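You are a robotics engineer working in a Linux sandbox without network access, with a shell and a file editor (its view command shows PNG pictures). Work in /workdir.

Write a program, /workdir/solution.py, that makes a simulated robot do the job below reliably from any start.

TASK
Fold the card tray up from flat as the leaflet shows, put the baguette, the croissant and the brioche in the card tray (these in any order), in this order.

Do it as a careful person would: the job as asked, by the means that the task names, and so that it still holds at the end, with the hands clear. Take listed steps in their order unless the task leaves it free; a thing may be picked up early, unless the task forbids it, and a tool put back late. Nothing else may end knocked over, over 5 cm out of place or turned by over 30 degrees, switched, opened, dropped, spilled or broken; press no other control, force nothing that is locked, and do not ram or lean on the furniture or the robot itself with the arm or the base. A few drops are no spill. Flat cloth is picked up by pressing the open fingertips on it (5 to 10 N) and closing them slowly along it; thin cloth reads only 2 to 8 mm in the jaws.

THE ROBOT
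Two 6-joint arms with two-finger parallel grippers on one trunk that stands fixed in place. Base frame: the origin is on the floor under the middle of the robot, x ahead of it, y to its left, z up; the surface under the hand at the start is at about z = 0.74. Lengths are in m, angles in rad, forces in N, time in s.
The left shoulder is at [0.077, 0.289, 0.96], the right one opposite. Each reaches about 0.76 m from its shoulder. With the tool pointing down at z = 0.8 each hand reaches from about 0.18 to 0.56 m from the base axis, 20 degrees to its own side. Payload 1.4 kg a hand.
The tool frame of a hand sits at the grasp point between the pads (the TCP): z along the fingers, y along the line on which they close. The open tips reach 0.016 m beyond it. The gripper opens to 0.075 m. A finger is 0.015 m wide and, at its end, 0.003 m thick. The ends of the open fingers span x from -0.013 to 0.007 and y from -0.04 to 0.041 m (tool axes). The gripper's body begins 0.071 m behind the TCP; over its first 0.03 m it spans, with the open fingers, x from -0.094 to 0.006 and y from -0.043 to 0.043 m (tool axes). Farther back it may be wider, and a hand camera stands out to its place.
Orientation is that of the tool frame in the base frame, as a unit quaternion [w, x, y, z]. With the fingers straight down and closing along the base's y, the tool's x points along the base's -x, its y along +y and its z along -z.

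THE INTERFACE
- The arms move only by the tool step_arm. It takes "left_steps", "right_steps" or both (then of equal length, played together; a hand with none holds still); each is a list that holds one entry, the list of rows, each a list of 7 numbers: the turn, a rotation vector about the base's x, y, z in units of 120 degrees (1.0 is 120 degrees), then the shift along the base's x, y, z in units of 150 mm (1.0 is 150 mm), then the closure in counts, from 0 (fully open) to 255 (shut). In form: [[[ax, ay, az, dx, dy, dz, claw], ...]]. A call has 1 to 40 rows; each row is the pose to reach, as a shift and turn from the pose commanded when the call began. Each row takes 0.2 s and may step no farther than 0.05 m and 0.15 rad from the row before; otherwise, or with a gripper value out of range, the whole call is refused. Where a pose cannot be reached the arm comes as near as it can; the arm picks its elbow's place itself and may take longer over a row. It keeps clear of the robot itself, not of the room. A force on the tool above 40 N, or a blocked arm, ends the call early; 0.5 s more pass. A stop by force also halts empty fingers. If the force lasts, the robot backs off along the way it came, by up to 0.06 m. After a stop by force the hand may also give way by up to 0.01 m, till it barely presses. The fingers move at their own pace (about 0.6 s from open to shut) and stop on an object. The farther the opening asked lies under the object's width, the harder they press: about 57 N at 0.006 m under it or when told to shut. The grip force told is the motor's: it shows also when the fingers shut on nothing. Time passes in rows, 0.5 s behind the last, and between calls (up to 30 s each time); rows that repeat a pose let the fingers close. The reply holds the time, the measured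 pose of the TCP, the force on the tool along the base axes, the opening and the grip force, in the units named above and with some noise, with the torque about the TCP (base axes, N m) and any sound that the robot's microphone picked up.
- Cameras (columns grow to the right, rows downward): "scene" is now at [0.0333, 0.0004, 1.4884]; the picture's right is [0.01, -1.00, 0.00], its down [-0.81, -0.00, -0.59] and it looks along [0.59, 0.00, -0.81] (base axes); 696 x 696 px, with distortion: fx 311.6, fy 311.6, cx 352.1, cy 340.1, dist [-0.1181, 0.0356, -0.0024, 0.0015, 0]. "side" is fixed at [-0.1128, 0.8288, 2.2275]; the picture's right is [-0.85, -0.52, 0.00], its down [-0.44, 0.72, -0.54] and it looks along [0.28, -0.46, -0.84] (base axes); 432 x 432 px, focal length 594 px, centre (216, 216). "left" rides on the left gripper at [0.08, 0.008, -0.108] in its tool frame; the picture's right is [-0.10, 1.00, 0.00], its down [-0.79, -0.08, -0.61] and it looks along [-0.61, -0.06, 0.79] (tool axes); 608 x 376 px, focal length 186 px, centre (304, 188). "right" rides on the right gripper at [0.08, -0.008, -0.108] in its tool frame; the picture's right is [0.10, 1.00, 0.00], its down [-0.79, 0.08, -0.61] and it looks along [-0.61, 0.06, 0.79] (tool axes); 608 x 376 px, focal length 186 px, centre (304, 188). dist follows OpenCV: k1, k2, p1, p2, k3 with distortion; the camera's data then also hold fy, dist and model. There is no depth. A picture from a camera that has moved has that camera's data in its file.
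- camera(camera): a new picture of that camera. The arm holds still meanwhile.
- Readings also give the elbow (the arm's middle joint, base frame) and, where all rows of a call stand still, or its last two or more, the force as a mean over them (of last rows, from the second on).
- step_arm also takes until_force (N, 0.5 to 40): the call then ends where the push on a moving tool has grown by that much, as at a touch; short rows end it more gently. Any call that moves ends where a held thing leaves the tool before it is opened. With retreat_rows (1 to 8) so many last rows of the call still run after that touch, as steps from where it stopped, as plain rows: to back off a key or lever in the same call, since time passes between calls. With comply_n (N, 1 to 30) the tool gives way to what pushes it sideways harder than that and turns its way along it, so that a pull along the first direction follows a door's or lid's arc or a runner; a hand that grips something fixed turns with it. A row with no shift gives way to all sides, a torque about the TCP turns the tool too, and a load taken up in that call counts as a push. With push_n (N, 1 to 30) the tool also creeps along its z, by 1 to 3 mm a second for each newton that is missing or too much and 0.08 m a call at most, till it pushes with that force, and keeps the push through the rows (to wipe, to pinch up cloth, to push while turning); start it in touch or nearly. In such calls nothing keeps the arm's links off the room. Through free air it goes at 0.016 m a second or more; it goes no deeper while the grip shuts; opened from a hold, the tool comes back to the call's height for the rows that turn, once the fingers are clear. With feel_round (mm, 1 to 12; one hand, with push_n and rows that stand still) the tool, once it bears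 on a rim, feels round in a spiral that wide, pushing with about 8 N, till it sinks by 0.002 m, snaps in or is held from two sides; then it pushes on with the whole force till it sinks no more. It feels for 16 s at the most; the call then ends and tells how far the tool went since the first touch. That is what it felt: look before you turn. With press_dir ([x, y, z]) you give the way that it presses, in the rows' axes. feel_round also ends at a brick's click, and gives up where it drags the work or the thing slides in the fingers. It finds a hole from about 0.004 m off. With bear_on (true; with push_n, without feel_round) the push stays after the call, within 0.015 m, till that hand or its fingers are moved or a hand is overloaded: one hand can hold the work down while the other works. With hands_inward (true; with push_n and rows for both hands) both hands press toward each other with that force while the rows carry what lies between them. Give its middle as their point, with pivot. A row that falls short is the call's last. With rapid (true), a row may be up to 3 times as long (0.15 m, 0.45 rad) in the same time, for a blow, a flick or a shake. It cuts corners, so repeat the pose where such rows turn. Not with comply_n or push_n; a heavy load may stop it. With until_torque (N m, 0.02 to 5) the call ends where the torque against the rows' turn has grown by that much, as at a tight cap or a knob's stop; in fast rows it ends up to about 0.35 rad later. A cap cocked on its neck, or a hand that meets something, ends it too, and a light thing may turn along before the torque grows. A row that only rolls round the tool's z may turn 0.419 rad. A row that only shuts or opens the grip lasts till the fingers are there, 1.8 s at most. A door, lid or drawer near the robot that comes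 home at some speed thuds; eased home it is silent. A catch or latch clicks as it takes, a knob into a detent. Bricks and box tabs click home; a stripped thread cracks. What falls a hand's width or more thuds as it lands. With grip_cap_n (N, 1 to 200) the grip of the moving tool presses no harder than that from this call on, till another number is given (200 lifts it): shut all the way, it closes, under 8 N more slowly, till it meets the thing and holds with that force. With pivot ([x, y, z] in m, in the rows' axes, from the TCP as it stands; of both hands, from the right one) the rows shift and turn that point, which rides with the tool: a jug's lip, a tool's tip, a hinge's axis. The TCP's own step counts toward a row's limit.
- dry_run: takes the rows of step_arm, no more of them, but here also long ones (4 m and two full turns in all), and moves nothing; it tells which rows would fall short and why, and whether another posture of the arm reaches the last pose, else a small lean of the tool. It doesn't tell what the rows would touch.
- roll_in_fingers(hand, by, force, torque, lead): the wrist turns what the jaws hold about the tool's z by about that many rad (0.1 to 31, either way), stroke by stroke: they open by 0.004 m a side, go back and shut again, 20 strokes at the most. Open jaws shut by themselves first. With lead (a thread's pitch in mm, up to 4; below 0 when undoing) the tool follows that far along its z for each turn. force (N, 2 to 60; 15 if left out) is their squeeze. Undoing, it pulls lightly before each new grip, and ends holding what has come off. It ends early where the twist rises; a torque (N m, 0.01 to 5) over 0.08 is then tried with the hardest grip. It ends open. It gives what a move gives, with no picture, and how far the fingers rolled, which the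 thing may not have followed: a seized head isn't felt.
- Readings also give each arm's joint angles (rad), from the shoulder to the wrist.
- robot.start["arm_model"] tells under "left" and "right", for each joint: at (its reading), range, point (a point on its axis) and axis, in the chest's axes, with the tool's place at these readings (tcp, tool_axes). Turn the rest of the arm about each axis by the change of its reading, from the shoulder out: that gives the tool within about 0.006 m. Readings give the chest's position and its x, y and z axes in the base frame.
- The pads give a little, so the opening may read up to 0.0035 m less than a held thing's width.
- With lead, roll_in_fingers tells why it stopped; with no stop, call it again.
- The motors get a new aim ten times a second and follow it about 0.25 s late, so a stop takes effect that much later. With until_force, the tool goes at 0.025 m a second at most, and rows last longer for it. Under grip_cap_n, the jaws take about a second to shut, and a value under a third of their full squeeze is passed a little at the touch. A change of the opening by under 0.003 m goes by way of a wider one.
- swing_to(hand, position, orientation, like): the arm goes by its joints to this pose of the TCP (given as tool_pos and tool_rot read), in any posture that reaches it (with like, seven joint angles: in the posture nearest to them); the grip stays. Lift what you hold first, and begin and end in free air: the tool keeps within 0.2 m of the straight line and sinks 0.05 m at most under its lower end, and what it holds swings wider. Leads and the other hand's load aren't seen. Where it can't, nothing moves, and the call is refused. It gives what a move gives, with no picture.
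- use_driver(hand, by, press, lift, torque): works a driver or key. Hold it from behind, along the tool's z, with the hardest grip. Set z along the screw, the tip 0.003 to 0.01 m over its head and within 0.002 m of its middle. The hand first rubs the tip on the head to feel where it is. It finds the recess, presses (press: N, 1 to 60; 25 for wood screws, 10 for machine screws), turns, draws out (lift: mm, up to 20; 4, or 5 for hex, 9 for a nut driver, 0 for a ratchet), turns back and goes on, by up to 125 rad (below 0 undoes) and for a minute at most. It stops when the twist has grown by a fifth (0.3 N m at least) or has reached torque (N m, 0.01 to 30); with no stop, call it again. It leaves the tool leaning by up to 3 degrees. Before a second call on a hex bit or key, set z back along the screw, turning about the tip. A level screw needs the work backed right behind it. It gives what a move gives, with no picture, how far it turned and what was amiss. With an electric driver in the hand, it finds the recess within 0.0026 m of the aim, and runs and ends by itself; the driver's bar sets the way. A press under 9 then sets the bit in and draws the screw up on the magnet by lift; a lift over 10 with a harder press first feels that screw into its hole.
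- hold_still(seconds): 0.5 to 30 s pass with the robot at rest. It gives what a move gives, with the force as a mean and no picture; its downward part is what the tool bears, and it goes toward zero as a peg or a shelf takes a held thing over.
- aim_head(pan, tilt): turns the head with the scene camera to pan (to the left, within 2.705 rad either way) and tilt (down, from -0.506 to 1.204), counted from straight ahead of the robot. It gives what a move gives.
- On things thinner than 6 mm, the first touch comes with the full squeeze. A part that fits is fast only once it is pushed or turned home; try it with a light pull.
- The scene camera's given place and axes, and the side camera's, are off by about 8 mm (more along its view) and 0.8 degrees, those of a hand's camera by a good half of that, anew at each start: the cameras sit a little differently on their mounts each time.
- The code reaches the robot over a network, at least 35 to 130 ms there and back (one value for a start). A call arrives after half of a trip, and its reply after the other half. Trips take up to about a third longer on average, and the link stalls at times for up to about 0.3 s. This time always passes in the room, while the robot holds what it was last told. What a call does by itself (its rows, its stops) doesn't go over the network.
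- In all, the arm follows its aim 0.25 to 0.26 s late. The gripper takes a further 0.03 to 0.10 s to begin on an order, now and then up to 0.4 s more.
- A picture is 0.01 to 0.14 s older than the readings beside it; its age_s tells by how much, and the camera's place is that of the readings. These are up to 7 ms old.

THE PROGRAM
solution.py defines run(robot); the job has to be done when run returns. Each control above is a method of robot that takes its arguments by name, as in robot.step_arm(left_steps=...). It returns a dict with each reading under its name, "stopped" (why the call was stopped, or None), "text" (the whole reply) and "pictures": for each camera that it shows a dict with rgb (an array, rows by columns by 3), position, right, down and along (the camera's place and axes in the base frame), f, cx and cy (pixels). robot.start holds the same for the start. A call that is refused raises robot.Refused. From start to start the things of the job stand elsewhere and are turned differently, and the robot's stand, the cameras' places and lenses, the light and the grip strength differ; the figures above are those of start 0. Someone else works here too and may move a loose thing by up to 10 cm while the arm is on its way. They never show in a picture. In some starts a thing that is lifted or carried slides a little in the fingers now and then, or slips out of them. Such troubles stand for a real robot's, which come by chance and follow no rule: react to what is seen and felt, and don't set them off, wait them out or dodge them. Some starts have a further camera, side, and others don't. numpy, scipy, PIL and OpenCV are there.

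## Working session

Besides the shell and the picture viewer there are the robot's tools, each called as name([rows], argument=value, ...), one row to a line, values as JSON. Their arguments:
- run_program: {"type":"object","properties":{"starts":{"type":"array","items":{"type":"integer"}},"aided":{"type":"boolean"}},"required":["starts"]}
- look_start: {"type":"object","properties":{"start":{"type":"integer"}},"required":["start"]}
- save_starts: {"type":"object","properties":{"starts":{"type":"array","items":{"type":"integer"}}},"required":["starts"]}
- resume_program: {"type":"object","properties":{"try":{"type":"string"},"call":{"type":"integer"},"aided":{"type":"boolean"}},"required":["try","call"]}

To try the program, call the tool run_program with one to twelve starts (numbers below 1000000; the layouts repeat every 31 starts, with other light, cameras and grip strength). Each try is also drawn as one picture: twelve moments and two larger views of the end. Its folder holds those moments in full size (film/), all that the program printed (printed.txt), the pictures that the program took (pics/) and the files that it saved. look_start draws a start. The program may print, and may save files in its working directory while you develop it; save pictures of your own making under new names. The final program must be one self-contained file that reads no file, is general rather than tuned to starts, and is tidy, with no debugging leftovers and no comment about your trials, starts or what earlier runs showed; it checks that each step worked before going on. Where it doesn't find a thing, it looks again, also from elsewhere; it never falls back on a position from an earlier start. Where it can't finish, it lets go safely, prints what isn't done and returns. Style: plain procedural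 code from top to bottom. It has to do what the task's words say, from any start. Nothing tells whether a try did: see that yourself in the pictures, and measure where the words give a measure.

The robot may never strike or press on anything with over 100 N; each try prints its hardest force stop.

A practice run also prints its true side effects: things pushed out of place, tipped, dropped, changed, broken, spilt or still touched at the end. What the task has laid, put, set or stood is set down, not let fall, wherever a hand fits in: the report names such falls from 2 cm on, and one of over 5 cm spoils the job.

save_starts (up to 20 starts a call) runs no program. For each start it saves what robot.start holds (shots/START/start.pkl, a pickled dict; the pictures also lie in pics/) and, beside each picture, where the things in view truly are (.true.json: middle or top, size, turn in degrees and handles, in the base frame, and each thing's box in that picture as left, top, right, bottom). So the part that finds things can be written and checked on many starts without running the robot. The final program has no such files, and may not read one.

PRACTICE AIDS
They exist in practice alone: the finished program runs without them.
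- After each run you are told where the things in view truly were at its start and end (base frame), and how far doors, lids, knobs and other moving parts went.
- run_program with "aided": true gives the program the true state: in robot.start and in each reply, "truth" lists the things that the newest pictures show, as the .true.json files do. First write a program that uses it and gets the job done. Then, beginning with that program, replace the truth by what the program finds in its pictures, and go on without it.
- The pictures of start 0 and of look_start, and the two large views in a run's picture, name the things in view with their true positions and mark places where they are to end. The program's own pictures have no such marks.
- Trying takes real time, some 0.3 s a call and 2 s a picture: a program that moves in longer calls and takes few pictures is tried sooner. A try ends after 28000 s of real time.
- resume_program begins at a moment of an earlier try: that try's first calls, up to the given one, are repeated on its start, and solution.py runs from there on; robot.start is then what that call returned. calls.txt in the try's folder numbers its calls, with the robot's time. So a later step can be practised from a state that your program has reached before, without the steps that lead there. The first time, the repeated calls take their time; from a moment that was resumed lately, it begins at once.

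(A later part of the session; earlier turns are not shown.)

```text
truly, parts that move: card tray front wall turns from 90 (shut) to 0 (open) degrees: 0 at the start, 0 to 50.2 on the way, 20.3 at the end; card tray right front ear turns from 90 (shut) to 0 (open) degrees: 0 at the start, 0 to 0 on the way, 0 at the end; card tray right outer wall turns from 90 (shut) to 0 (open) degrees: 0 at the start, -0.1 to 0.1 on the way, 0 at the end; card tray right wall top turns from 90 (shut) to 0 (open) degrees: 0 at the start, 0 to 0.5 on the way, 0.5 at the end; card tray left front ear turns from 90 (shut) to 0 (open) degrees: 0 at the start, 0 to 14.9 on the way, 10.4 at the end; card tray left outer wall turns from 90 (shut) to 0 (open) degrees: 0 at the start, -0.1 to 0.3 on the way, -0.1 at the end; card tray right inner wall turns from 90 (shut) to 0 (open) degrees: 0 at the start, 0 to 0 on the way, -0 at the end; card tray left wall top turns from 90 (shut) to 0 (open) degrees: 0 at the start, 0 to 0.6 on the way, 0.6 at the end
Not done: the tray is not folded; the baguette was not seen in the tray; the croissant was not seen in the tray; the brioche was not seen in the tray; a pose is out of reach

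start 12: the program ran to its end; ended at 841 s after 712 calls; force stops 0; side effects: croissant broken; picture: runs/091_start12/film.png
truly, at the start (base frame, m): card tray middle [0.428, 0.195, 0.741], turned -105.0 degrees; baguette middle [0.387, -0.226, 0.77], turned 21.0 degrees; card tray inside top [0.432, 0.194, 0.742], turned -105.0 degrees; croissant middle [0.55, -0.163, 0.771], turned 21.0 degrees; brioche middle [0.478, -0.223, 0.78], turned 21.0 degrees; card tray right front ear middle [0.284, 0.081, 0.741], turned to 0.0 degrees (shut 90.0, open 0.0); card tray right outer wall middle [0.393, 0.067, 0.741], turned to 0.0 degrees (shut 90.0, open 0.0); card tray right wall top middle [0.387, 0.043, 0.741], turned to 0.0 degrees (shut 90.0, open 0.0); card tray right inner wall middle [0.381, 0.02, 0.741], turned to 0.0 degrees (shut 90.0, open 0.0); wooden bread board middle [0.469, -0.194, 0.746], turned 21.0 degrees; card tray front wall middle [0.321, 0.224, 0.741], turned to 0.0 degrees (shut 90.0, open 0.0); card tray right back ear middle [0.495, 0.024, 0.741], turned to 0.0 degrees (shut 90.0, open 0.0); card tray back wall middle [0.535, 0.166, 0.741], turned to 0.0 degrees (shut 90.0, open 0.0); card tray left outer wall middle [0.463, 0.324, 0.741], turned to 0.0 degrees (shut 90.0, open 0.0); card tray left front ear middle [0.362, 0.367, 0.741], turned to 0.0 degrees (shut 90.0, open 0.0); card tray left wall top middle [0.469, 0.347, 0.741], turned to 0.0 degrees (shut 90.0, open 0.0)
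truly, at the end (base frame, m): card tray middle [0.392, 0.077, 0.741], turned -90.0 degrees; baguette middle [0.431, 0.076, 0.76], turned 180.0 degrees; card tray inside top [0.396, 0.077, 0.742], turned -90.0 degrees; croissant middle [0.343, 0.124, 0.761], turned 168.0 degrees; brioche middle [0.352, 0.005, 0.77], turned 104.0 degrees; card tray left front ear middle [0.341, 0.186, 0.764], turned to 89.6 degrees (shut 90.0, open 0.0); card tray left wall top middle [0.392, 0.186, 0.785], turned to 88.9 degrees (shut 90.0, open 0.0); card tray left outer wall middle [0.392, 0.189, 0.763], turned to 89.3 degrees (shut 90.0, open 0.0); card tray left inner wall middle [0.392, 0.183, 0.763], turned to 90.2 degrees (shut 90.0, open 0.0); card tray left back ear middle [0.442, 0.186, 0.764], turned to 89.7 degrees (shut 90.0, open 0.0); wooden bread board middle [0.469, -0.194, 0.746], turned 21.0 degrees
truly, parts that move: card tray right front ear turns from 90 (shut) to 0 (open) degrees: 0 at the start, -4.5 to 155.9 on the way, 89.6 at the end; card tray right outer wall turns from 90 (shut) to 0 (open) degrees: 0 at the start, -0.1 to 89.7 on the way, 89.3 at the end; card tray right wall top turns from 90 (shut) to 0 (open) degrees: 0 at the start, 0 to 125.1 on the way, 91.7 at the end; card tray right inner wall turns from 90 (shut) to 0 (open) degrees: 0 at the start, -6.2 to 107.2 on the way, 87.3 at the end; card tray front wall turns from 90 (shut) to 0 (open) degrees: 0 at the start, 0 to 139.9 on the way, 86.1 at the end; card tray right back ear turns from 90 (shut) to 0 (open) degrees: 0 at the start, -14.9 to 160.6 on the way, 89.7 at the end; card tray back wall turns from 90 (shut) to 0 (open) degrees: 0 at the start, 0 to 144.5 on the way, 86.5 at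 the end; card tray left outer wall turns from 90 (shut) to 0 (open) degrees: 0 at the start, -3 to 90.6 on the way, 89.3 at the end
Done: the tray is folded and the breads are in it.

start 14: the program ran to its end; ended at 1361 s after 1294 calls; force stops 3, the hardest at 40 N; side effects: none; picture: runs/091_start14/film.png
truly, at the start (base frame, m): card tray middle [0.397, 0.146, 0.741], turned 76.0 degrees; baguette middle [0.459, -0.16, 0.77], turned -107.0 degrees; card tray inside top [0.394, 0.147, 0.742], turned 76.0 degrees; croissant middle [0.408, -0.327, 0.771], turned -107.0 degrees; brioche middle [0.405, -0.233, 0.78], turned -107.0 degrees; wooden bread board middle [0.433, -0.244, 0.746], turned -107.0 degrees; card tray back wall middle [0.29, 0.172, 0.741], turned to -0.0 degrees (shut 90.0, open 0.0); card tray left back ear middle [0.256, 0.028, 0.741], turned to 0.0 degrees (shut 90.0, open 0.0); card tray left outer wall middle [0.366, 0.017, 0.741], turned to 0.0 degrees (shut 90.0, open 0.0); card tray left wall top middle [0.36, -0.007, 0.741], turned to 0.0 degrees (shut 90.0, open 0.0); card tray left inner wall middle [0.354, -0.03, 0.741], turned to 0.0 degrees (shut 90.0, open 0.0); card tray front wall middle [0.505, 0.119, 0.741], turned to 0.0 degrees (shut 90.0, open 0.0); card tray right outer wall middle [0.429, 0.275, 0.741], turned to 0.0 degrees (shut 90.0, open 0.0); card tray left front ear middle [0.468, -0.024, 0.741], turned to 0.0 degrees (shut 90.0, open 0.0); card tray right back ear middle [0.327, 0.315, 0.741], turned to 0.0 degrees (shut 90.0, open 0.0); card tray right wall top middle [0.435, 0.298, 0.741], turned to 0.0 degrees (shut 90.0, open 0.0)
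truly, at the end (base frame, m): card tray middle [0.384, 0.144, 0.741], turned 93.0 degrees; baguette middle [0.459, -0.16, 0.77], turned -107.0 degrees; card tray inside top [0.38, 0.144, 0.742], turned 93.0 degrees; croissant middle [0.408, -0.327, 0.771], turned -107.0 degrees; brioche middle [0.473, -0.282, 0.78], turned -108.0 degrees; card tray left wall top middle [0.39, 0.036, 0.785], turned to 87.1 degrees (shut 90.0, open 0.0); card tray left inner wall middle [0.39, 0.039, 0.764], turned to 92.0 degrees (shut 90.0, open 0.0); card tray left outer wall middle [0.39, 0.034, 0.763], turned to 89.3 degrees (shut 90.0, open 0.0); card tray left back ear middle [0.34, 0.033, 0.765], turned to 89.6 degrees (shut 90.0, open 0.0); card tray left front ear middle [0.44, 0.039, 0.764], turned to 89.6 degrees (shut 90.0, open 0.0); card tray back wall middle [0.294, 0.139, 0.763], turned to 85.2 degrees (shut 90.0, open 0.0); card tray front wall middle [0.474, 0.15, 0.763], turned to 85.8 degrees (shut 90.0, open 0.0); card tray right front ear middle [0.428, 0.263, 0.764], turned to 78.9 degrees (shut 90.0, open 0.0); card tray right wall top middle [0.374, 0.302, 0.741], turned to -1.6 degrees (shut 90.0, open 0.0); card tray right outer wall middle [0.376, 0.277, 0.741], turned to 0.0 degrees (shut 90.0, open 0.0); card tray right inner wall middle [0.373, 0.325, 0.743], turned to 6.7 degrees (shut 90.0, open 0.0)
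truly, parts that move: card tray back wall turns from 90 (shut) to 0 (open) degrees: -0 at the start, -0 to 143.8 on the way, 85.2 at the end; card tray left back ear turns from 90 (shut) to 0 (open) degrees: 0 at the start, -13.4 to 154.3 on the way, 89.6 at the end; card tray left outer wall turns from 90 (shut) to 0 (open) degrees: 0 at the start, -0.1 to 91.1 on the way, 89.3 at the end; card tray left wall top turns from 90 (shut) to 0 (open) degrees: 0 at the start, 0 to 135.4 on the way, 87.1 at the end; card tray left inner wall turns from 90 (shut) to 0 (open) degrees: 0 at the start, -5.8 to 109.5 on the way, 92 at the end; card tray front wall turns from 90 (shut) to 0 (open) degrees: 0 at the start, 0 to 145.6 on the way, 85.8 at the end; card tray right outer wall turns from 90 (shut) to 0 (open) degrees: 0 at the start, -15 to 1.4 on the way, 0 at the end; card tray left front ear turns from 90 (shut) to 0 (open) degrees: 0 at the start, -34.1 to 158.8 on the way, 89.6 at the end
Not done: the tray is not folded; the baguette was not seen in the tray; the croissant was not seen in the tray; the brioche was not seen in the tray; an end flap does not come up

start 15: the program ran to its end; ended at 905 s after 870 calls; force stops 0; side effects: none; picture: runs/091_start15/film.png
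truly, at the start (base frame, m): card tray middle [0.513, 0.246, 0.741], turned 67.0 degrees; baguette middle [0.637, -0.374, 0.77], turned 157.0 degrees; card tray inside top [0.509, 0.247, 0.742], turned 67.0 degrees; croissant middle [0.476, -0.306, 0.771], turned 157.0 degrees; brioche middle [0.57, -0.313, 0.78], turned 157.0 degrees; card tray left back ear middle [0.355, 0.151, 0.741], turned to 0.0 degrees (shut 90.0, open 0.0); card tray left inner wall middle [0.443, 0.078, 0.741], turned to 0.0 degrees (shut 90.0, open 0.0); card tray left wall top middle [0.452, 0.101, 0.741], turned to 0.0 degrees (shut 90.0, open 0.0); card tray left outer wall middle [0.462, 0.123, 0.741], turned to 0.0 degrees (shut 90.0, open 0.0); card tray back wall middle [0.411, 0.288, 0.741], turned to 0.0 degrees (shut 90.0, open 0.0); wooden bread board middle [0.556, -0.34, 0.746], turned 157.0 degrees; card tray left front ear middle [0.557, 0.067, 0.741], turned to 0.0 degrees (shut 90.0, open 0.0)
truly, at the end (base frame, m): card tray middle [0.381, 0.11, 0.741], turned 87.0 degrees; baguette middle [0.637, -0.374, 0.77], turned 157.0 degrees; card tray inside top [0.377, 0.11, 0.742], turned 87.0 degrees; croissant middle [0.476, -0.306, 0.771], turned 157.0 degrees; brioche middle [0.57, -0.313, 0.78], turned 157.0 degrees; card tray right wall top middle [0.386, 0.219, 0.785], turned to 88.4 degrees (shut 90.0, open 0.0); card tray right inner wall middle [0.386, 0.216, 0.764], turned to 90.7 degrees (shut 90.0, open 0.0); card tray right outer wall middle [0.386, 0.221, 0.763], turned to 89.4 degrees (shut 90.0, open 0.0); card tray left wall top middle [0.375, 0.001, 0.785], turned to 88.8 degrees (shut 90.0, open 0.0); card tray left back ear middle [0.327, 0.004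, 0.761], turned to 89.7 degrees (shut 90.0, open 0.0); card tray right front ear middle [0.434, 0.216, 0.761], turned to 89.7 degrees (shut 90.0, open 0.0); card tray left inner wall middle [0.375, 0.004, 0.763], turned to 90.2 degrees (shut 90.0, open 0.0); card tray right back ear middle [0.338, 0.221, 0.761], turned to 89.7 degrees (shut 90.0, open 0.0); card tray left outer wall middle [0.375, -0.001, 0.763], turned to 89.4 degrees (shut 90.0, open 0.0); card tray back wall middle [0.292, 0.115, 0.763], turned to 90.9 degrees (shut 90.0, open 0.0); card tray front wall middle [0.469, 0.106, 0.763], turned to 91.0 degrees (shut 90.0, open 0.0)
truly, parts that move: card tray left back ear turns from 90 (shut) to 0 (open) degrees: 0 at the start, -14 to 161.6 on the way, 89.7 at the end; card tray left inner wall turns from 90 (shut) to 0 (open) degrees: 0 at the start, -4.9 to 106.4 on the way, 90.2 at the end; card tray left wall top turns from 90 (shut) to 0 (open) degrees: 0 at the start, 0 to 137.3 on the way, 88.8 at the end; card tray left outer wall turns from 90 (shut) to 0 (open) degrees: 0 at the start, -0.1 to 90 on the way, 89.4 at the end; card tray back wall turns from 90 (shut) to 0 (open) degrees: 0 at the start, -0.3 to 144.1 on the way, 90.9 at the end; card tray left front ear turns from 90 (shut) to 0 (open) degrees: 0 at the start, -20 to 165.5 on the way, 89.7 at the end; card tray right back ear turns from 90 (shut) to 0 (open) degrees: 0 at the start, -15.8 to 166.1 on the way, 89.7 at the end; card tray right outer wall turns from 90 (shut) to 0 (open) degrees: 0 at the start, -3.5 to 89.8 on the way, 89.4 at the end
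Not done: the baguette was not seen in the tray; the croissant was not seen in the tray; the brioche was not seen in the tray; a pose is out of reach

start 17: the program ran to its end; ended at 823 s after 755 calls; force stops 0; side effects: none; picture: runs/091_start17/film.png
truly, at the start (base frame, m): card tray middle [0.447, 0.291, 0.741], turned -121.0 degrees; baguette middle [0.632, -0.242, 0.77], turned -163.0 degrees; card tray inside top [0.45, 0.289, 0.742], turned -121.0 degrees; croissant middle [0.465, -0.293, 0.771], turned -163.0 degrees; brioche middle [0.541, -0.239, 0.78], turned -163.0 degrees; card tray right inner wall middle [0.353, 0.135, 0.741], turned to 0.0 degrees (shut 90.0, open 0.0); card tray right wall top middle [0.366, 0.156, 0.741], turned to 0.0 degrees (shut 90.0, open 0.0); card tray right outer wall middle [0.378, 0.177, 0.741], turned to 0.0 degrees (shut 90.0, open 0.0); card tray right front ear middle [0.277, 0.22, 0.741], turned to 0.0 degrees (shut 90.0, open 0.0); card tray right back ear middle [0.464, 0.108, 0.741], turned to 0.0 degrees (shut 90.0, open 0.0); card tray front wall middle [0.352, 0.348, 0.741], turned to 0.0 degrees (shut 90.0, open 0.0); card tray back wall middle [0.541, 0.234, 0.741], turned to 0.0 degrees (shut 90.0, open 0.0); wooden bread board middle [0.548, -0.268, 0.746], turned -163.0 degrees; card tray left outer wall middle [0.515, 0.405, 0.741], turned to 0.0 degrees (shut 90.0, open 0.0); card tray leaflet middle [0.715, 0.129, 0.873], turned -93.0 degrees; card tray left front ear middle [0.429, 0.474, 0.741], turned to 0.0 degrees (shut 90.0, open 0.0)
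truly, at the end (base frame, m): card tray middle [0.387, 0.039, 0.741], turned -89.0 degrees; baguette middle [0.427, 0.041, 0.76], turned -177.0 degrees; card tray inside top [0.391, 0.039, 0.742], turned -89.0 degrees; croissant middle [0.349, 0.072, 0.761], turned 13.0 degrees; brioche middle [0.348, -0.035, 0.77], turned -161.0 degrees; card tray left front ear middle [0.334, 0.146, 0.764], turned to 89.7 degrees (shut 90.0, open 0.0); card tray left wall top middle [0.385, 0.148, 0.785], turned to 88.7 degrees (shut 90.0, open 0.0); card tray left outer wall middle [0.385, 0.15, 0.763], turned to 89.3 degrees (shut 90.0, open 0.0); card tray left inner wall middle [0.385, 0.145, 0.763], turned to 90.3 degrees (shut 90.0, open 0.0); wooden bread board middle [0.548, -0.268, 0.746], turned -163.0 degrees
truly, parts that move: card tray right inner wall turns from 90 (shut) to 0 (open) degrees: 0 at the start, -6.2 to 108.4 on the way, 88.5 at the end; card tray right wall top turns from 90 (shut) to 0 (open) degrees: 0 at the start, -0.2 to 133.1 on the way, 90.5 at the end; card tray right outer wall turns from 90 (shut) to 0 (open) degrees: 0 at the start, -0.1 to 90.3 on the way, 89.3 at the end; card tray right front ear turns from 90 (shut) to 0 (open) degrees: 0 at the start, -14.9 to 158.2 on the way, 89.7 at the end; card tray right back ear turns from 90 (shut) to 0 (open) degrees: 0 at the start, -29.4 to 164.6 on the way, 89.7 at the end; card tray front wall turns from 90 (shut) to 0 (open) degrees: 0 at the start, 0 to 144.5 on the way, 86.3 at the end; card tray back wall turns from 90 (shut) to 0 (open) degrees: 0 at the start, 0 to 145.4 on the way, 86.8 at the end; card tray left outer wall turns from 90 (shut) to 0 (open) degrees: 0 at the start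, -5.4 to 90.7 on the way, 89.3 at the end
Done: the tray is folded and the breads are in it.

start 18: the program ran to its end; ended at 932 s after 808 calls; force stops 0; side effects: none; picture: runs/091_start18/film.png
truly, at the start (base frame, m): card tray middle [0.434, 0.227, 0.741], turned -80.0 degrees; baguette middle [0.63, -0.192, 0.77], turned -165.0 degrees; card tray inside top [0.438, 0.227, 0.742], turned -80.0 degrees; croissant middle [0.461, -0.237, 0.771], turned -165.0 degrees; brioche middle [0.539, -0.185, 0.78], turned -165.0 degrees; card tray front wall middle [0.326, 0.207, 0.741], turned to 0.0 degrees (shut 90.0, open 0.0); card tray right front ear middle [0.353, 0.062, 0.741], turned to 0.0 degrees (shut 90.0, open 0.0); card tray right outer wall middle [0.458, 0.096, 0.741], turned to 0.0 degrees (shut 90.0, open 0.0); card tray right wall top middle [0.462, 0.072, 0.741], turned to 0.0 degrees (shut 90.0, open 0.0); card tray right inner wall middle [0.466, 0.048, 0.741], turned to 0.0 degrees (shut 90.0, open 0.0); card tray left front ear middle [0.301, 0.353, 0.741], turned to 0.0 degrees (shut 90.0, open 0.0); card tray left outer wall middle [0.411, 0.358, 0.741], turned to 0.0 degrees (shut 90.0, open 0.0); card tray back wall middle [0.543, 0.246, 0.741], turned to 0.0 degrees (shut 90.0, open 0.0); card tray left wall top middle [0.407, 0.382, 0.741], turned to 0.0 degrees (shut 90.0, open 0.0); card tray right back ear middle [0.568, 0.1, 0.741], turned to 0.0 degrees (shut 90.0, open 0.0); card tray left inner wall middle [0.403, 0.405, 0.741], turned to 0.0 degrees (shut 90.0, open 0.0)
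truly, at the end (base frame, m): card tray middle [0.388, 0.035, 0.741], turned -91.0 degrees; baguette middle [0.429, 0.032, 0.76], turned 180.0 degrees; card tray inside top [0.392, 0.035, 0.742], turned -91.0 degrees; croissant middle [0.347, 0.067, 0.761], turned 4.0 degrees; brioche middle [0.342, -0.036, 0.77], turned 162.0 degrees; card tray left front ear middle [0.339, 0.144, 0.764], turned to 89.6 degrees (shut 90.0, open 0.0); card tray left wall top middle [0.389, 0.144, 0.785], turned to 88.6 degrees (shut 90.0, open 0.0); card tray left outer wall middle [0.389, 0.146, 0.763], turned to 89.3 degrees (shut 90.0, open 0.0); card tray left inner wall middle [0.389, 0.141, 0.763], turned to 90.4 degrees (shut 90.0, open 0.0)
truly, parts that move: card tray front wall turns from 90 (shut) to 0 (open) degrees: 0 at the start, 0 to 141.9 on the way, 86 at the end; card tray right front ear turns from 90 (shut) to 0 (open) degrees: 0 at the start, -9.4 to 157.7 on the way, 89.6 at the end; card tray right outer wall turns from 90 (shut) to 0 (open) degrees: 0 at the start, -0.1 to 90.1 on the way, 89.3 at the end; card tray right wall top turns from 90 (shut) to 0 (open) degrees: 0 at the start, -0.1 to 134.6 on the way, 88.8 at the end; card tray right inner wall turns from 90 (shut) to 0 (open) degrees: 0 at the start, -6.3 to 108.9 on the way, 90.2 at the end; card tray left front ear turns from 90 (shut) to 0 (open) degrees: 0 at the start, -10.8 to 171.1 on the way, 89.6 at the end; card tray left outer wall turns from 90 (shut) to 0 (open) degrees: 0 at the start, -4.5 to 90.6 on the way, 89.3 at the end; card tray back wall turns from 90 (shut) to 0 (open) degrees: 0 at the start, 0 to 145.4 on the way, 87.1 at the end
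Done: the tray is folded and the breads are in it.

start 21: the program ran to its end; ended at 897 s after 812 calls; force stops 0; side effects: none; picture: runs/091_start21/film.png
truly, at the start (base frame, m): card tray middle [0.416, 0.199, 0.741], turned 81.0 degrees; baguette middle [0.403, -0.246, 0.77], turned 3.0 degrees; card tray inside top [0.412, 0.2, 0.742], turned 81.0 degrees; croissant middle [0.578, -0.236, 0.771], turned 3.0 degrees; brioche middle [0.491, -0.271, 0.78], turned 3.0 degrees; card tray left back ear middle [0.285, 0.069, 0.741], turned to 0.0 degrees (shut 90.0, open 0.0); card tray back wall middle [0.306, 0.216, 0.741], turned to 0.0 degrees (shut 90.0, open 0.0); card tray left outer wall middle [0.395, 0.068, 0.741], turned to 0.0 degrees (shut 90.0, open 0.0); card tray left wall top middle [0.391, 0.044, 0.741], turned to 0.0 degrees (shut 90.0, open 0.0); card tray left inner wall middle [0.388, 0.02, 0.741], turned to 0.0 degrees (shut 90.0, open 0.0); card tray left front ear middle [0.5, 0.036, 0.741], turned to 0.0 degrees (shut 90.0, open 0.0); card tray right back ear middle [0.331, 0.362, 0.741], turned to 0.0 degrees (shut 90.0, open 0.0); card tray front wall middle [0.525, 0.182, 0.741], turned to 0.0 degrees (shut 90.0, open 0.0); card tray right outer wall middle [0.436, 0.33, 0.741], turned to 0.0 degrees (shut 90.0, open 0.0); wooden bread board middle [0.491, -0.241, 0.746], turned 3.0 degrees; card tray right wall top middle [0.44, 0.354, 0.741], turned to 0.0 degrees (shut 90.0, open 0.0)
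truly, at the end (base frame, m): card tray middle [0.389, 0.044, 0.741], turned 91.0 degrees; baguette middle [0.425, 0.038, 0.76], turned -179.0 degrees; card tray inside top [0.385, 0.044, 0.742], turned 91.0 degrees; croissant middle [0.354, 0.087, 0.761], turned 8.0 degrees; brioche middle [0.35, -0.03, 0.77], turned 93.0 degrees; card tray right back ear middle [0.336, 0.151, 0.764], turned to 89.6 degrees (shut 90.0, open 0.0); card tray right wall top middle [0.387, 0.152, 0.785], turned to 87.8 degrees (shut 90.0, open 0.0)
truly, parts that move: card tray left back ear turns from 90 (shut) to 0 (open) degrees: 0 at the start, -12.6 to 157.1 on the way, 89.6 at the end; card tray back wall turns from 90 (shut) to 0 (open) degrees: 0 at the start, 0 to 143.4 on the way, 86.1 at the end; card tray left outer wall turns from 90 (shut) to 0 (open) degrees: 0 at the start, -0.1 to 90.8 on the way, 89.3 at the end; card tray left wall top turns from 90 (shut) to 0 (open) degrees: 0 at the start, 0 to 136.8 on the way, 89.9 at the end; card tray left inner wall turns from 90 (shut) to 0 (open) degrees: 0 at the start, -5.6 to 107.8 on the way, 89.1 at the end; card tray left front ear turns from 90 (shut) to 0 (open) degrees: 0 at the start, -27.4 to 166 on the way, 89.6 at the end; card tray right back ear turns from 90 (shut) to 0 (open) degrees: 0 at the start, -14.6 to 171.2 on the way, 89.6 at the end; card tray front wall turns from 90 (shut) to 0 (open) degrees: 0 at the start, 0 to 144.9 on the way, 86.2 at the end
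Not done: the brioche was not seen in the tray; the tray is not to be seen
```

```bash
cd /workdir; for d in runs/091_start*; do echo "== $d $(cat $d/printed.txt | tail -1 | cut -c1-200)"; grep -h "TROUBLE\|CLICKS\|passed its\|blocked\|push " $d/log.txt | grep -v "^   push" | cut -c1-150; done
```

```text
== runs/091_start12 Done: the tray is folded and the breads are in it.
CLICKS 2
CLICKS 2
== runs/091_start14 Not done: the tray is not folded; the baguette was not seen in the tray; the croissant was not seen in the tray; the brioche was not seen in the tray; an end flap does not come up
  NOTE stopped in row 3 (right hand): the force on the tool passed its limit at 40 N (the readings are from after the stop); the commanded pose is now
TROUBLE fold_wall stopped in row 3 (right hand): the force on the tool passed its limit at 40 N (the readings are from after the stop); the commanded 
CLICKS 2
  NOTE stopped in row 10 (right hand): the force on the tool passed its limit at 40 N (the readings are from after the stop); the commanded pose is no
TROUBLE fold_end stopped in row 10 (right hand): the force on the tool passed its limit at 40 N (the readings are from after the stop); the commanded 
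TROUBLE fold_end an end flap does not come up
  NOTE stopped in row 13 (right hand): the force on the tool passed its limit at 40 N (the readings are from after the stop); the commanded pose is no
TROUBLE fold_end stopped in row 13 (right hand): the force on the tool passed its limit at 40 N (the readings are from after the stop); the commanded 
TROUBLE fold_end an end flap does not come up
TROUBLE fold_end an end flap does not come up
TROUBLE fold_end an end flap does not come up
== runs/091_start15 Not done: the baguette was not seen in the tray; the croissant was not seen in the tray; the brioche was not seen in the tray; a pose is out of reach
TROUBLE fold_wall a pose is out of reach
CLICKS 2
CLICKS 2
TROUBLE clear_up a pose is out of reach
TROUBLE clear_up a pose is out of reach
TROUBLE clear_up a pose is out of reach
TROUBLE clear_up a pose is out of reach
TROUBLE clear_up a pose is out of reach
TROUBLE clear_up a pose is out of reach
== runs/091_start17 Done: the tray is folded and the breads are in it.
CLICKS 2
CLICKS 2
== runs/091_start18 Done: the tray is folded and the breads are in it.
TROUBLE fold_wall a pose is out of reach
TROUBLE fold_wall a pose is out of reach
CLICKS 2
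CLICKS 2
== runs/091_start21 Not done: the brioche was not seen in the tray; the tray is not to be seen
CLICKS 2
CLICKS 2
TROUBLE load the tray is not to be seen
TROUBLE load the tray is not to be seen
TROUBLE load the tray is not to be seen
TROUBLE load the tray is not to be seen
TROUBLE load the tray is not to be seen
TROUBLE load the tray is not to be seen
== runs/091_start23 Done: the tray is folded and the breads are in it.
push left 37 [ 0.   -0.14] [array([ 0.0042, -0.1926, -0.001 ]), array([ 0.0296, -0.3607, -0.001 ])]
CLICKS 2
CLICKS 2
push right 5 [-0.0175  0.135 ] [array([ 0.0729, -0.5648, -0.001 ]), array([ 0.0496, -0.4003, -0.001 ])]
TROUBLE a bread is not where it was
== runs/091_start27 Done: the tray is folded and the breads are in it.
push on top right -0.8409121687072181 [ 0.0361 -0.2676  0.    ] [-0.0844 -0.0032  0.    ] [  0. -15.   0.]
TROUBLE fold_wall a pose is out of reach
CLICKS 2
CLICKS 2
push right 5 [0.025  0.2325] [array([ 0.0582, -0.6831, -0.001 ]), array([ 0.0798, -0.4201, -0.001 ])]
== runs/091_start3 Not done: the tray is not folded; the baguette was not seen in the tray; the croissant was not seen in the tray; the brioche was not seen in the tray; an end flap does not come up
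TROUBLE fold_wall a pose is out of reach
TROUBLE fold_wall a pose is out of reach
TROUBLE fold_end an end flap does not come up
CLICKS 2
TROUBLE fold_end an end flap does not come up
  NOTE stopped in row 4 (right hand): the force on the tool passed its limit at 40 N (the readings are from after the stop); the commanded pose is now
TROUBLE fold_end stopped in row 4 (right hand): the force on the tool passed its limit at 40 N (the readings are from after the stop); the commanded p
TROUBLE fold_end an end flap does not come up
TROUBLE fold_end an end flap does not come up
TROUBLE fold_end an end flap does not come up
TROUBLE fold_end an end flap does not come up
== runs/091_start5 Not done: stopped in row 5 (right hand): the force on the tool passed its limit at 43 N (the readings are from after the stop); the commanded pose is now the measured one
CLICKS 2
CLICKS 2
push on top right -1.749866407452515 [-0.1994 -0.0127  0.    ] [-0.0747  0.0031  0.    ] [  0. -30.   0.]
  NOTE stopped in row 40 (right hand): the arm was blocked (hand on something outside); the commanded pose is now the measured one
TROUBLE stopped in row 40 (right hand): the arm was blocked (hand on something outside); the commanded pose is now the measured one
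TROUBLE the croissant is not in the fingers
push on top right -2.2333333333333334 [-0.072  -0.0126  0.    ] [0. 0. 0.] [  0. -15.   0.]
  NOTE stopped in row 30 (right hand): the arm was blocked (hand on something outside); the commanded pose is now the measured one
TROUBLE stopped in row 30 (right hand): the arm was blocked (hand on something outside); the commanded pose is now the measured one
push right 27 [0.195  0.0175] [array([-0.0937, -0.3191, -0.001 ]), array([ 0.1319, -0.3104, -0.001 ])]
  NOTE stopped in row 5 (right hand): the force on the tool passed its limit at 43 N (the readings are from after the stop); the commanded pose is now
TROUBLE return_board stopped in row 5 (right hand): the force on the tool passed its limit at 43 N (the readings are from after the stop); the command
push right 27 [0.195  0.0175] [array([-0.0925, -0.3194, -0.001 ]), array([ 0.1331, -0.31  , -0.001 ])]
  NOTE stopped in row 5 (right hand): the force on the tool passed its limit at 43 N (the readings are from after the stop); the commanded pose is now
TROUBLE return_board stopped in row 5 (right hand): the force on the tool passed its limit at 43 N (the readings are from after the stop); the command
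push right 27 [0.195  0.0175] [array([-0.0923, -0.3192, -0.001 ]), array([ 0.1333, -0.3098, -0.001 ])]
  NOTE stopped in row 5 (right hand): the force on the tool passed its limit at 42 N (the readings are from after the stop); the commanded pose is now
TROUBLE return_board stopped in row 5 (right hand): the force on the tool passed its limit at 42 N (the readings are from after the stop); the command
push right 27 [0.195  0.0175] [array([-0.0928, -0.3191, -0.001 ]), array([ 0.1328, -0.3104, -0.001 ])]
  NOTE stopped in row 5 (right hand): the force on the tool passed its limit at 43 N (the readings are from after the stop); the commanded pose is now
TROUBLE return_board stopped in row 5 (right hand): the force on the tool passed its limit at 43 N (the readings are from after the stop); the command
push right 27 [0.195  0.0175] [array([-0.0933, -0.3191, -0.001 ]), array([ 0.1323, -0.31  , -0.001 ])]
  NOTE stopped in row 5 (right hand): the force on the tool passed its limit at 43 N (the readings are from after the stop); the commanded pose is now
TROUBLE return_board stopped in row 5 (right hand): the force on the tool passed its limit at 43 N (the readings are from after the stop); the command
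push right 27 [0.195  0.0175] [array([-0.092 , -0.3195, -0.001 ]), array([ 0.1336, -0.3098, -0.001 ])]
  NOTE stopped in row 5 (right hand): the force on the tool passed its limit at 43 N (the readings are from after the stop); the commanded pose is now
TROUBLE return_board stopped in row 5 (right hand): the force on the tool passed its limit at 43 N (the readings are from after the stop); the command
== runs/091_start6 Done: the tray is folded and the breads are in it.
TROUBLE fold_wall a pose is out of reach
TROUBLE fold_end an end flap does not come up
CLICKS 2
CLICKS 2
TROUBLE clear_up a pose is out of reach
== runs/091_start9 Not done: the tray is not folded; the baguette was not seen in the tray; the croissant was not seen in the tray; the brioche was not seen in the tray; a pose is out of reach
TROUBLE fold_wall a pose is out of reach
TROUBLE fold_wall a pose is out of reach
TROUBLE fold_wall a pose is out of reach
TROUBLE fold_wall a pose is out of reach
TROUBLE fold_wall a pose is out of reach
TROUBLE fold_wall a pose is out of reach
```

```bash
cd /workdir; grep -H "out of reach, app" runs/091_start*/log.txt | sed 's/approached as far as the arm can: //; s/runs.091_start//; s/log.txt: *NOTE//' | cut -c1-170; echo; grep -v "   fit\|^survey" runs/091_start9/log.txt | sed -n 1,70p | cut -c1-170
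```

```text
15/ left hand out of reach, row 5 (row 5: the arm would meet the robot's body; short by 0.003 m and 0.0 rad)
15/ right hand out of reach, row 2 (row 2: the arm would meet the robot's body; short by 0.006 m and 0.017 rad)
15/ right hand out of reach, row 3 (row 3: the arm would meet the robot's body; short by 0.009 m and 0.017 rad)
15/ right hand out of reach, row 4 (row 4: the arm would meet the robot's body; short by 0.003 m and 0.0 rad)
15/ right hand out of reach, row 3 (row 3: the arm would meet the robot's body; short by 0.005 m and 0.017 rad)
15/ right hand out of reach, row 5 (row 5: the arm would meet the robot's body; short by 0.004 m and 0.017 rad)
15/ right hand out of reach, row 6 (row 6: the arm would meet the robot's body; short by 0.009 m and 0.017 rad)
18/ left hand out of reach, row 7 (row 7: the arm would meet the robot's body; short by 0.003 m and 0.0 rad)
18/ left hand out of reach, row 8 (row 8: the arm would meet the robot's body; short by 0.004 m and 0.0 rad)
27/ right hand out of reach, row 1 (row 1: the arm would meet the robot's body; short by 0.025 m and 0.017 rad)
3/ left hand out of reach, row 8 (row 8: the arm would meet the robot's body; short by 0.004 m and 0.0 rad)
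3/ left hand out of reach, row 8 (row 8: the arm would meet the robot's body; short by 0.004 m and 0.0 rad)
6/ right hand out of reach, row 31 (row 31: the arm would meet the robot's body; short by 0.009 m and 0.0 rad)
6/ left hand out of reach, row 3 (row 3: the arm would meet the robot's body; short by 0.005 m and 0.017 rad)
9/ left hand out of reach, row 3 (row 3: joint 4 at its end (1 is at the shoulder); short by 0.007 m and 0.017 rad)
9/ left hand out of reach, row 1 (row 1: joint 4 at its end (1 is at the shoulder); short by 0.031 m and 0.017 rad)
9/ left hand out of reach, row 1 (row 1: joint 4 at its end (1 is at the shoulder); short by 0.044 m and 0.017 rad)
9/ left hand out of reach, row 1 (row 1: joint 4 at its end (1 is at the shoulder); short by 0.031 m and 0.017 rad)
9/ left hand out of reach, row 1 (row 1: joint 4 at its end (1 is at the shoulder); short by 0.03 m and 0.017 rad)
9/ left hand out of reach, row 1 (row 1: joint 4 at its end (1 is at the shoulder); short by 0.03 m and 0.017 rad)

    #3  tray [0.427, 0.175, 0.741] -96.0 tilt 0 
STEP first_look ()
calib left [-0.0017 -0.0005  0.0063]
  locate left [0.427  0.1791 0.7346] [ 1.9  5.5 -0.4]
bias [ 0.0003 -0.0054 -0.0086] 0.24875000000000003
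    #12  tray [0.427, 0.175, 0.741] -96.0 tilt 0 
shift [0.375 0.15 ] [-0.052  -0.0292] 6.249095483144927
plan 1.11 [ 0.    -0.14   0.001] [15. -9.  8.]
calib right [-0.0007 -0.0022  0.0033]
  locate right [0.4242 0.1857 0.7458] [ 1.8 -1.3 -1.9]
  locate left [0.4258 0.1706 0.7393] [ 0.4  6.1 -0.8]
    #29  tray [0.37, 0.147, 0.741] -92.0 tilt 0 
shift [0.375 0.15 ] [ 0.0054 -0.0012] 1.6015239379252502
STEP fold_wall (-1,)
plan 2.07 [ 0.02  -0.09   0.001] [25.  0.  0.]
(0, 0) (0, 50) (0.04, 22, 48)
  locate right [0.3658 0.1577 0.7465] [ 1.6 -1.  -1.7]
hold [ 17.  -92.1  -0.9] [2.5, -1.3, 18.6]
  locate left [0.368  0.1466 0.7433] [ 0.7  6.4 -0.7]
   down [98.2 -0.1] [ 0.5 -7.4] 0.0 
   meet [88.7 -1.5] [-6.2  0.1] 0.0 
   push [82.6 -0.6] [-8.  -6.3] 0.0 
   lift [75.   6.4] [-10.2   1.9] 0.0 F=2 LFe=4
   rise [56.8 53.9] [-0.3  1.1] 0.0 LFe=13
   free [91.5 80.7] [0.3 2.2] 0.0 
   shut 11,3.5 47,5.2 w 35.7 roll 3 [-5.  0.  3.] 46.8 19.4 LFe=15
   rolled 0,19.5 22,47.5 w 35.7 roll 52 [-3. -1.  7.] 46.8 18.9 F=50 LFe=9
  NOTE left hand out of reach, approached as far as the arm can: row 3 (row 3: joint 4 at its end (1 is at the shoulder); short by 0.007 m and 0.017 rad)
TROUBLE fold_wall a pose is out of reach
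  NOTE left hand out of reach, approached as far as the arm can: row 1 (row 1: joint 4 at its end (1 is at the shoulder); short by 0.031 m and 0.017 rad)
TROUBLE fold_wall a pose is out of reach
  NOTE left hand out of reach, approached as far as the arm can: row 1 (row 1: joint 4 at its end (1 is at the shoulder); short by 0.044 m and 0.017 rad)
TROUBLE fold_wall a pose is out of reach
  NOTE left hand out of reach, approached as far as the arm can: row 1 (row 1: joint 4 at its end (1 is at the shoulder); short by 0.031 m and 0.017 rad)
TROUBLE fold_wall a pose is out of reach
  NOTE left hand out of reach, approached as far as the arm can: row 1 (row 1: joint 4 at its end (1 is at the shoulder); short by 0.03 m and 0.017 rad)
TROUBLE fold_wall a pose is out of reach
  NOTE left hand out of reach, approached as far as the arm can: row 1 (row 1: joint 4 at its end (1 is at the shoulder); short by 0.03 m and 0.017 rad)
TROUBLE fold_wall a pose is out of reach
```

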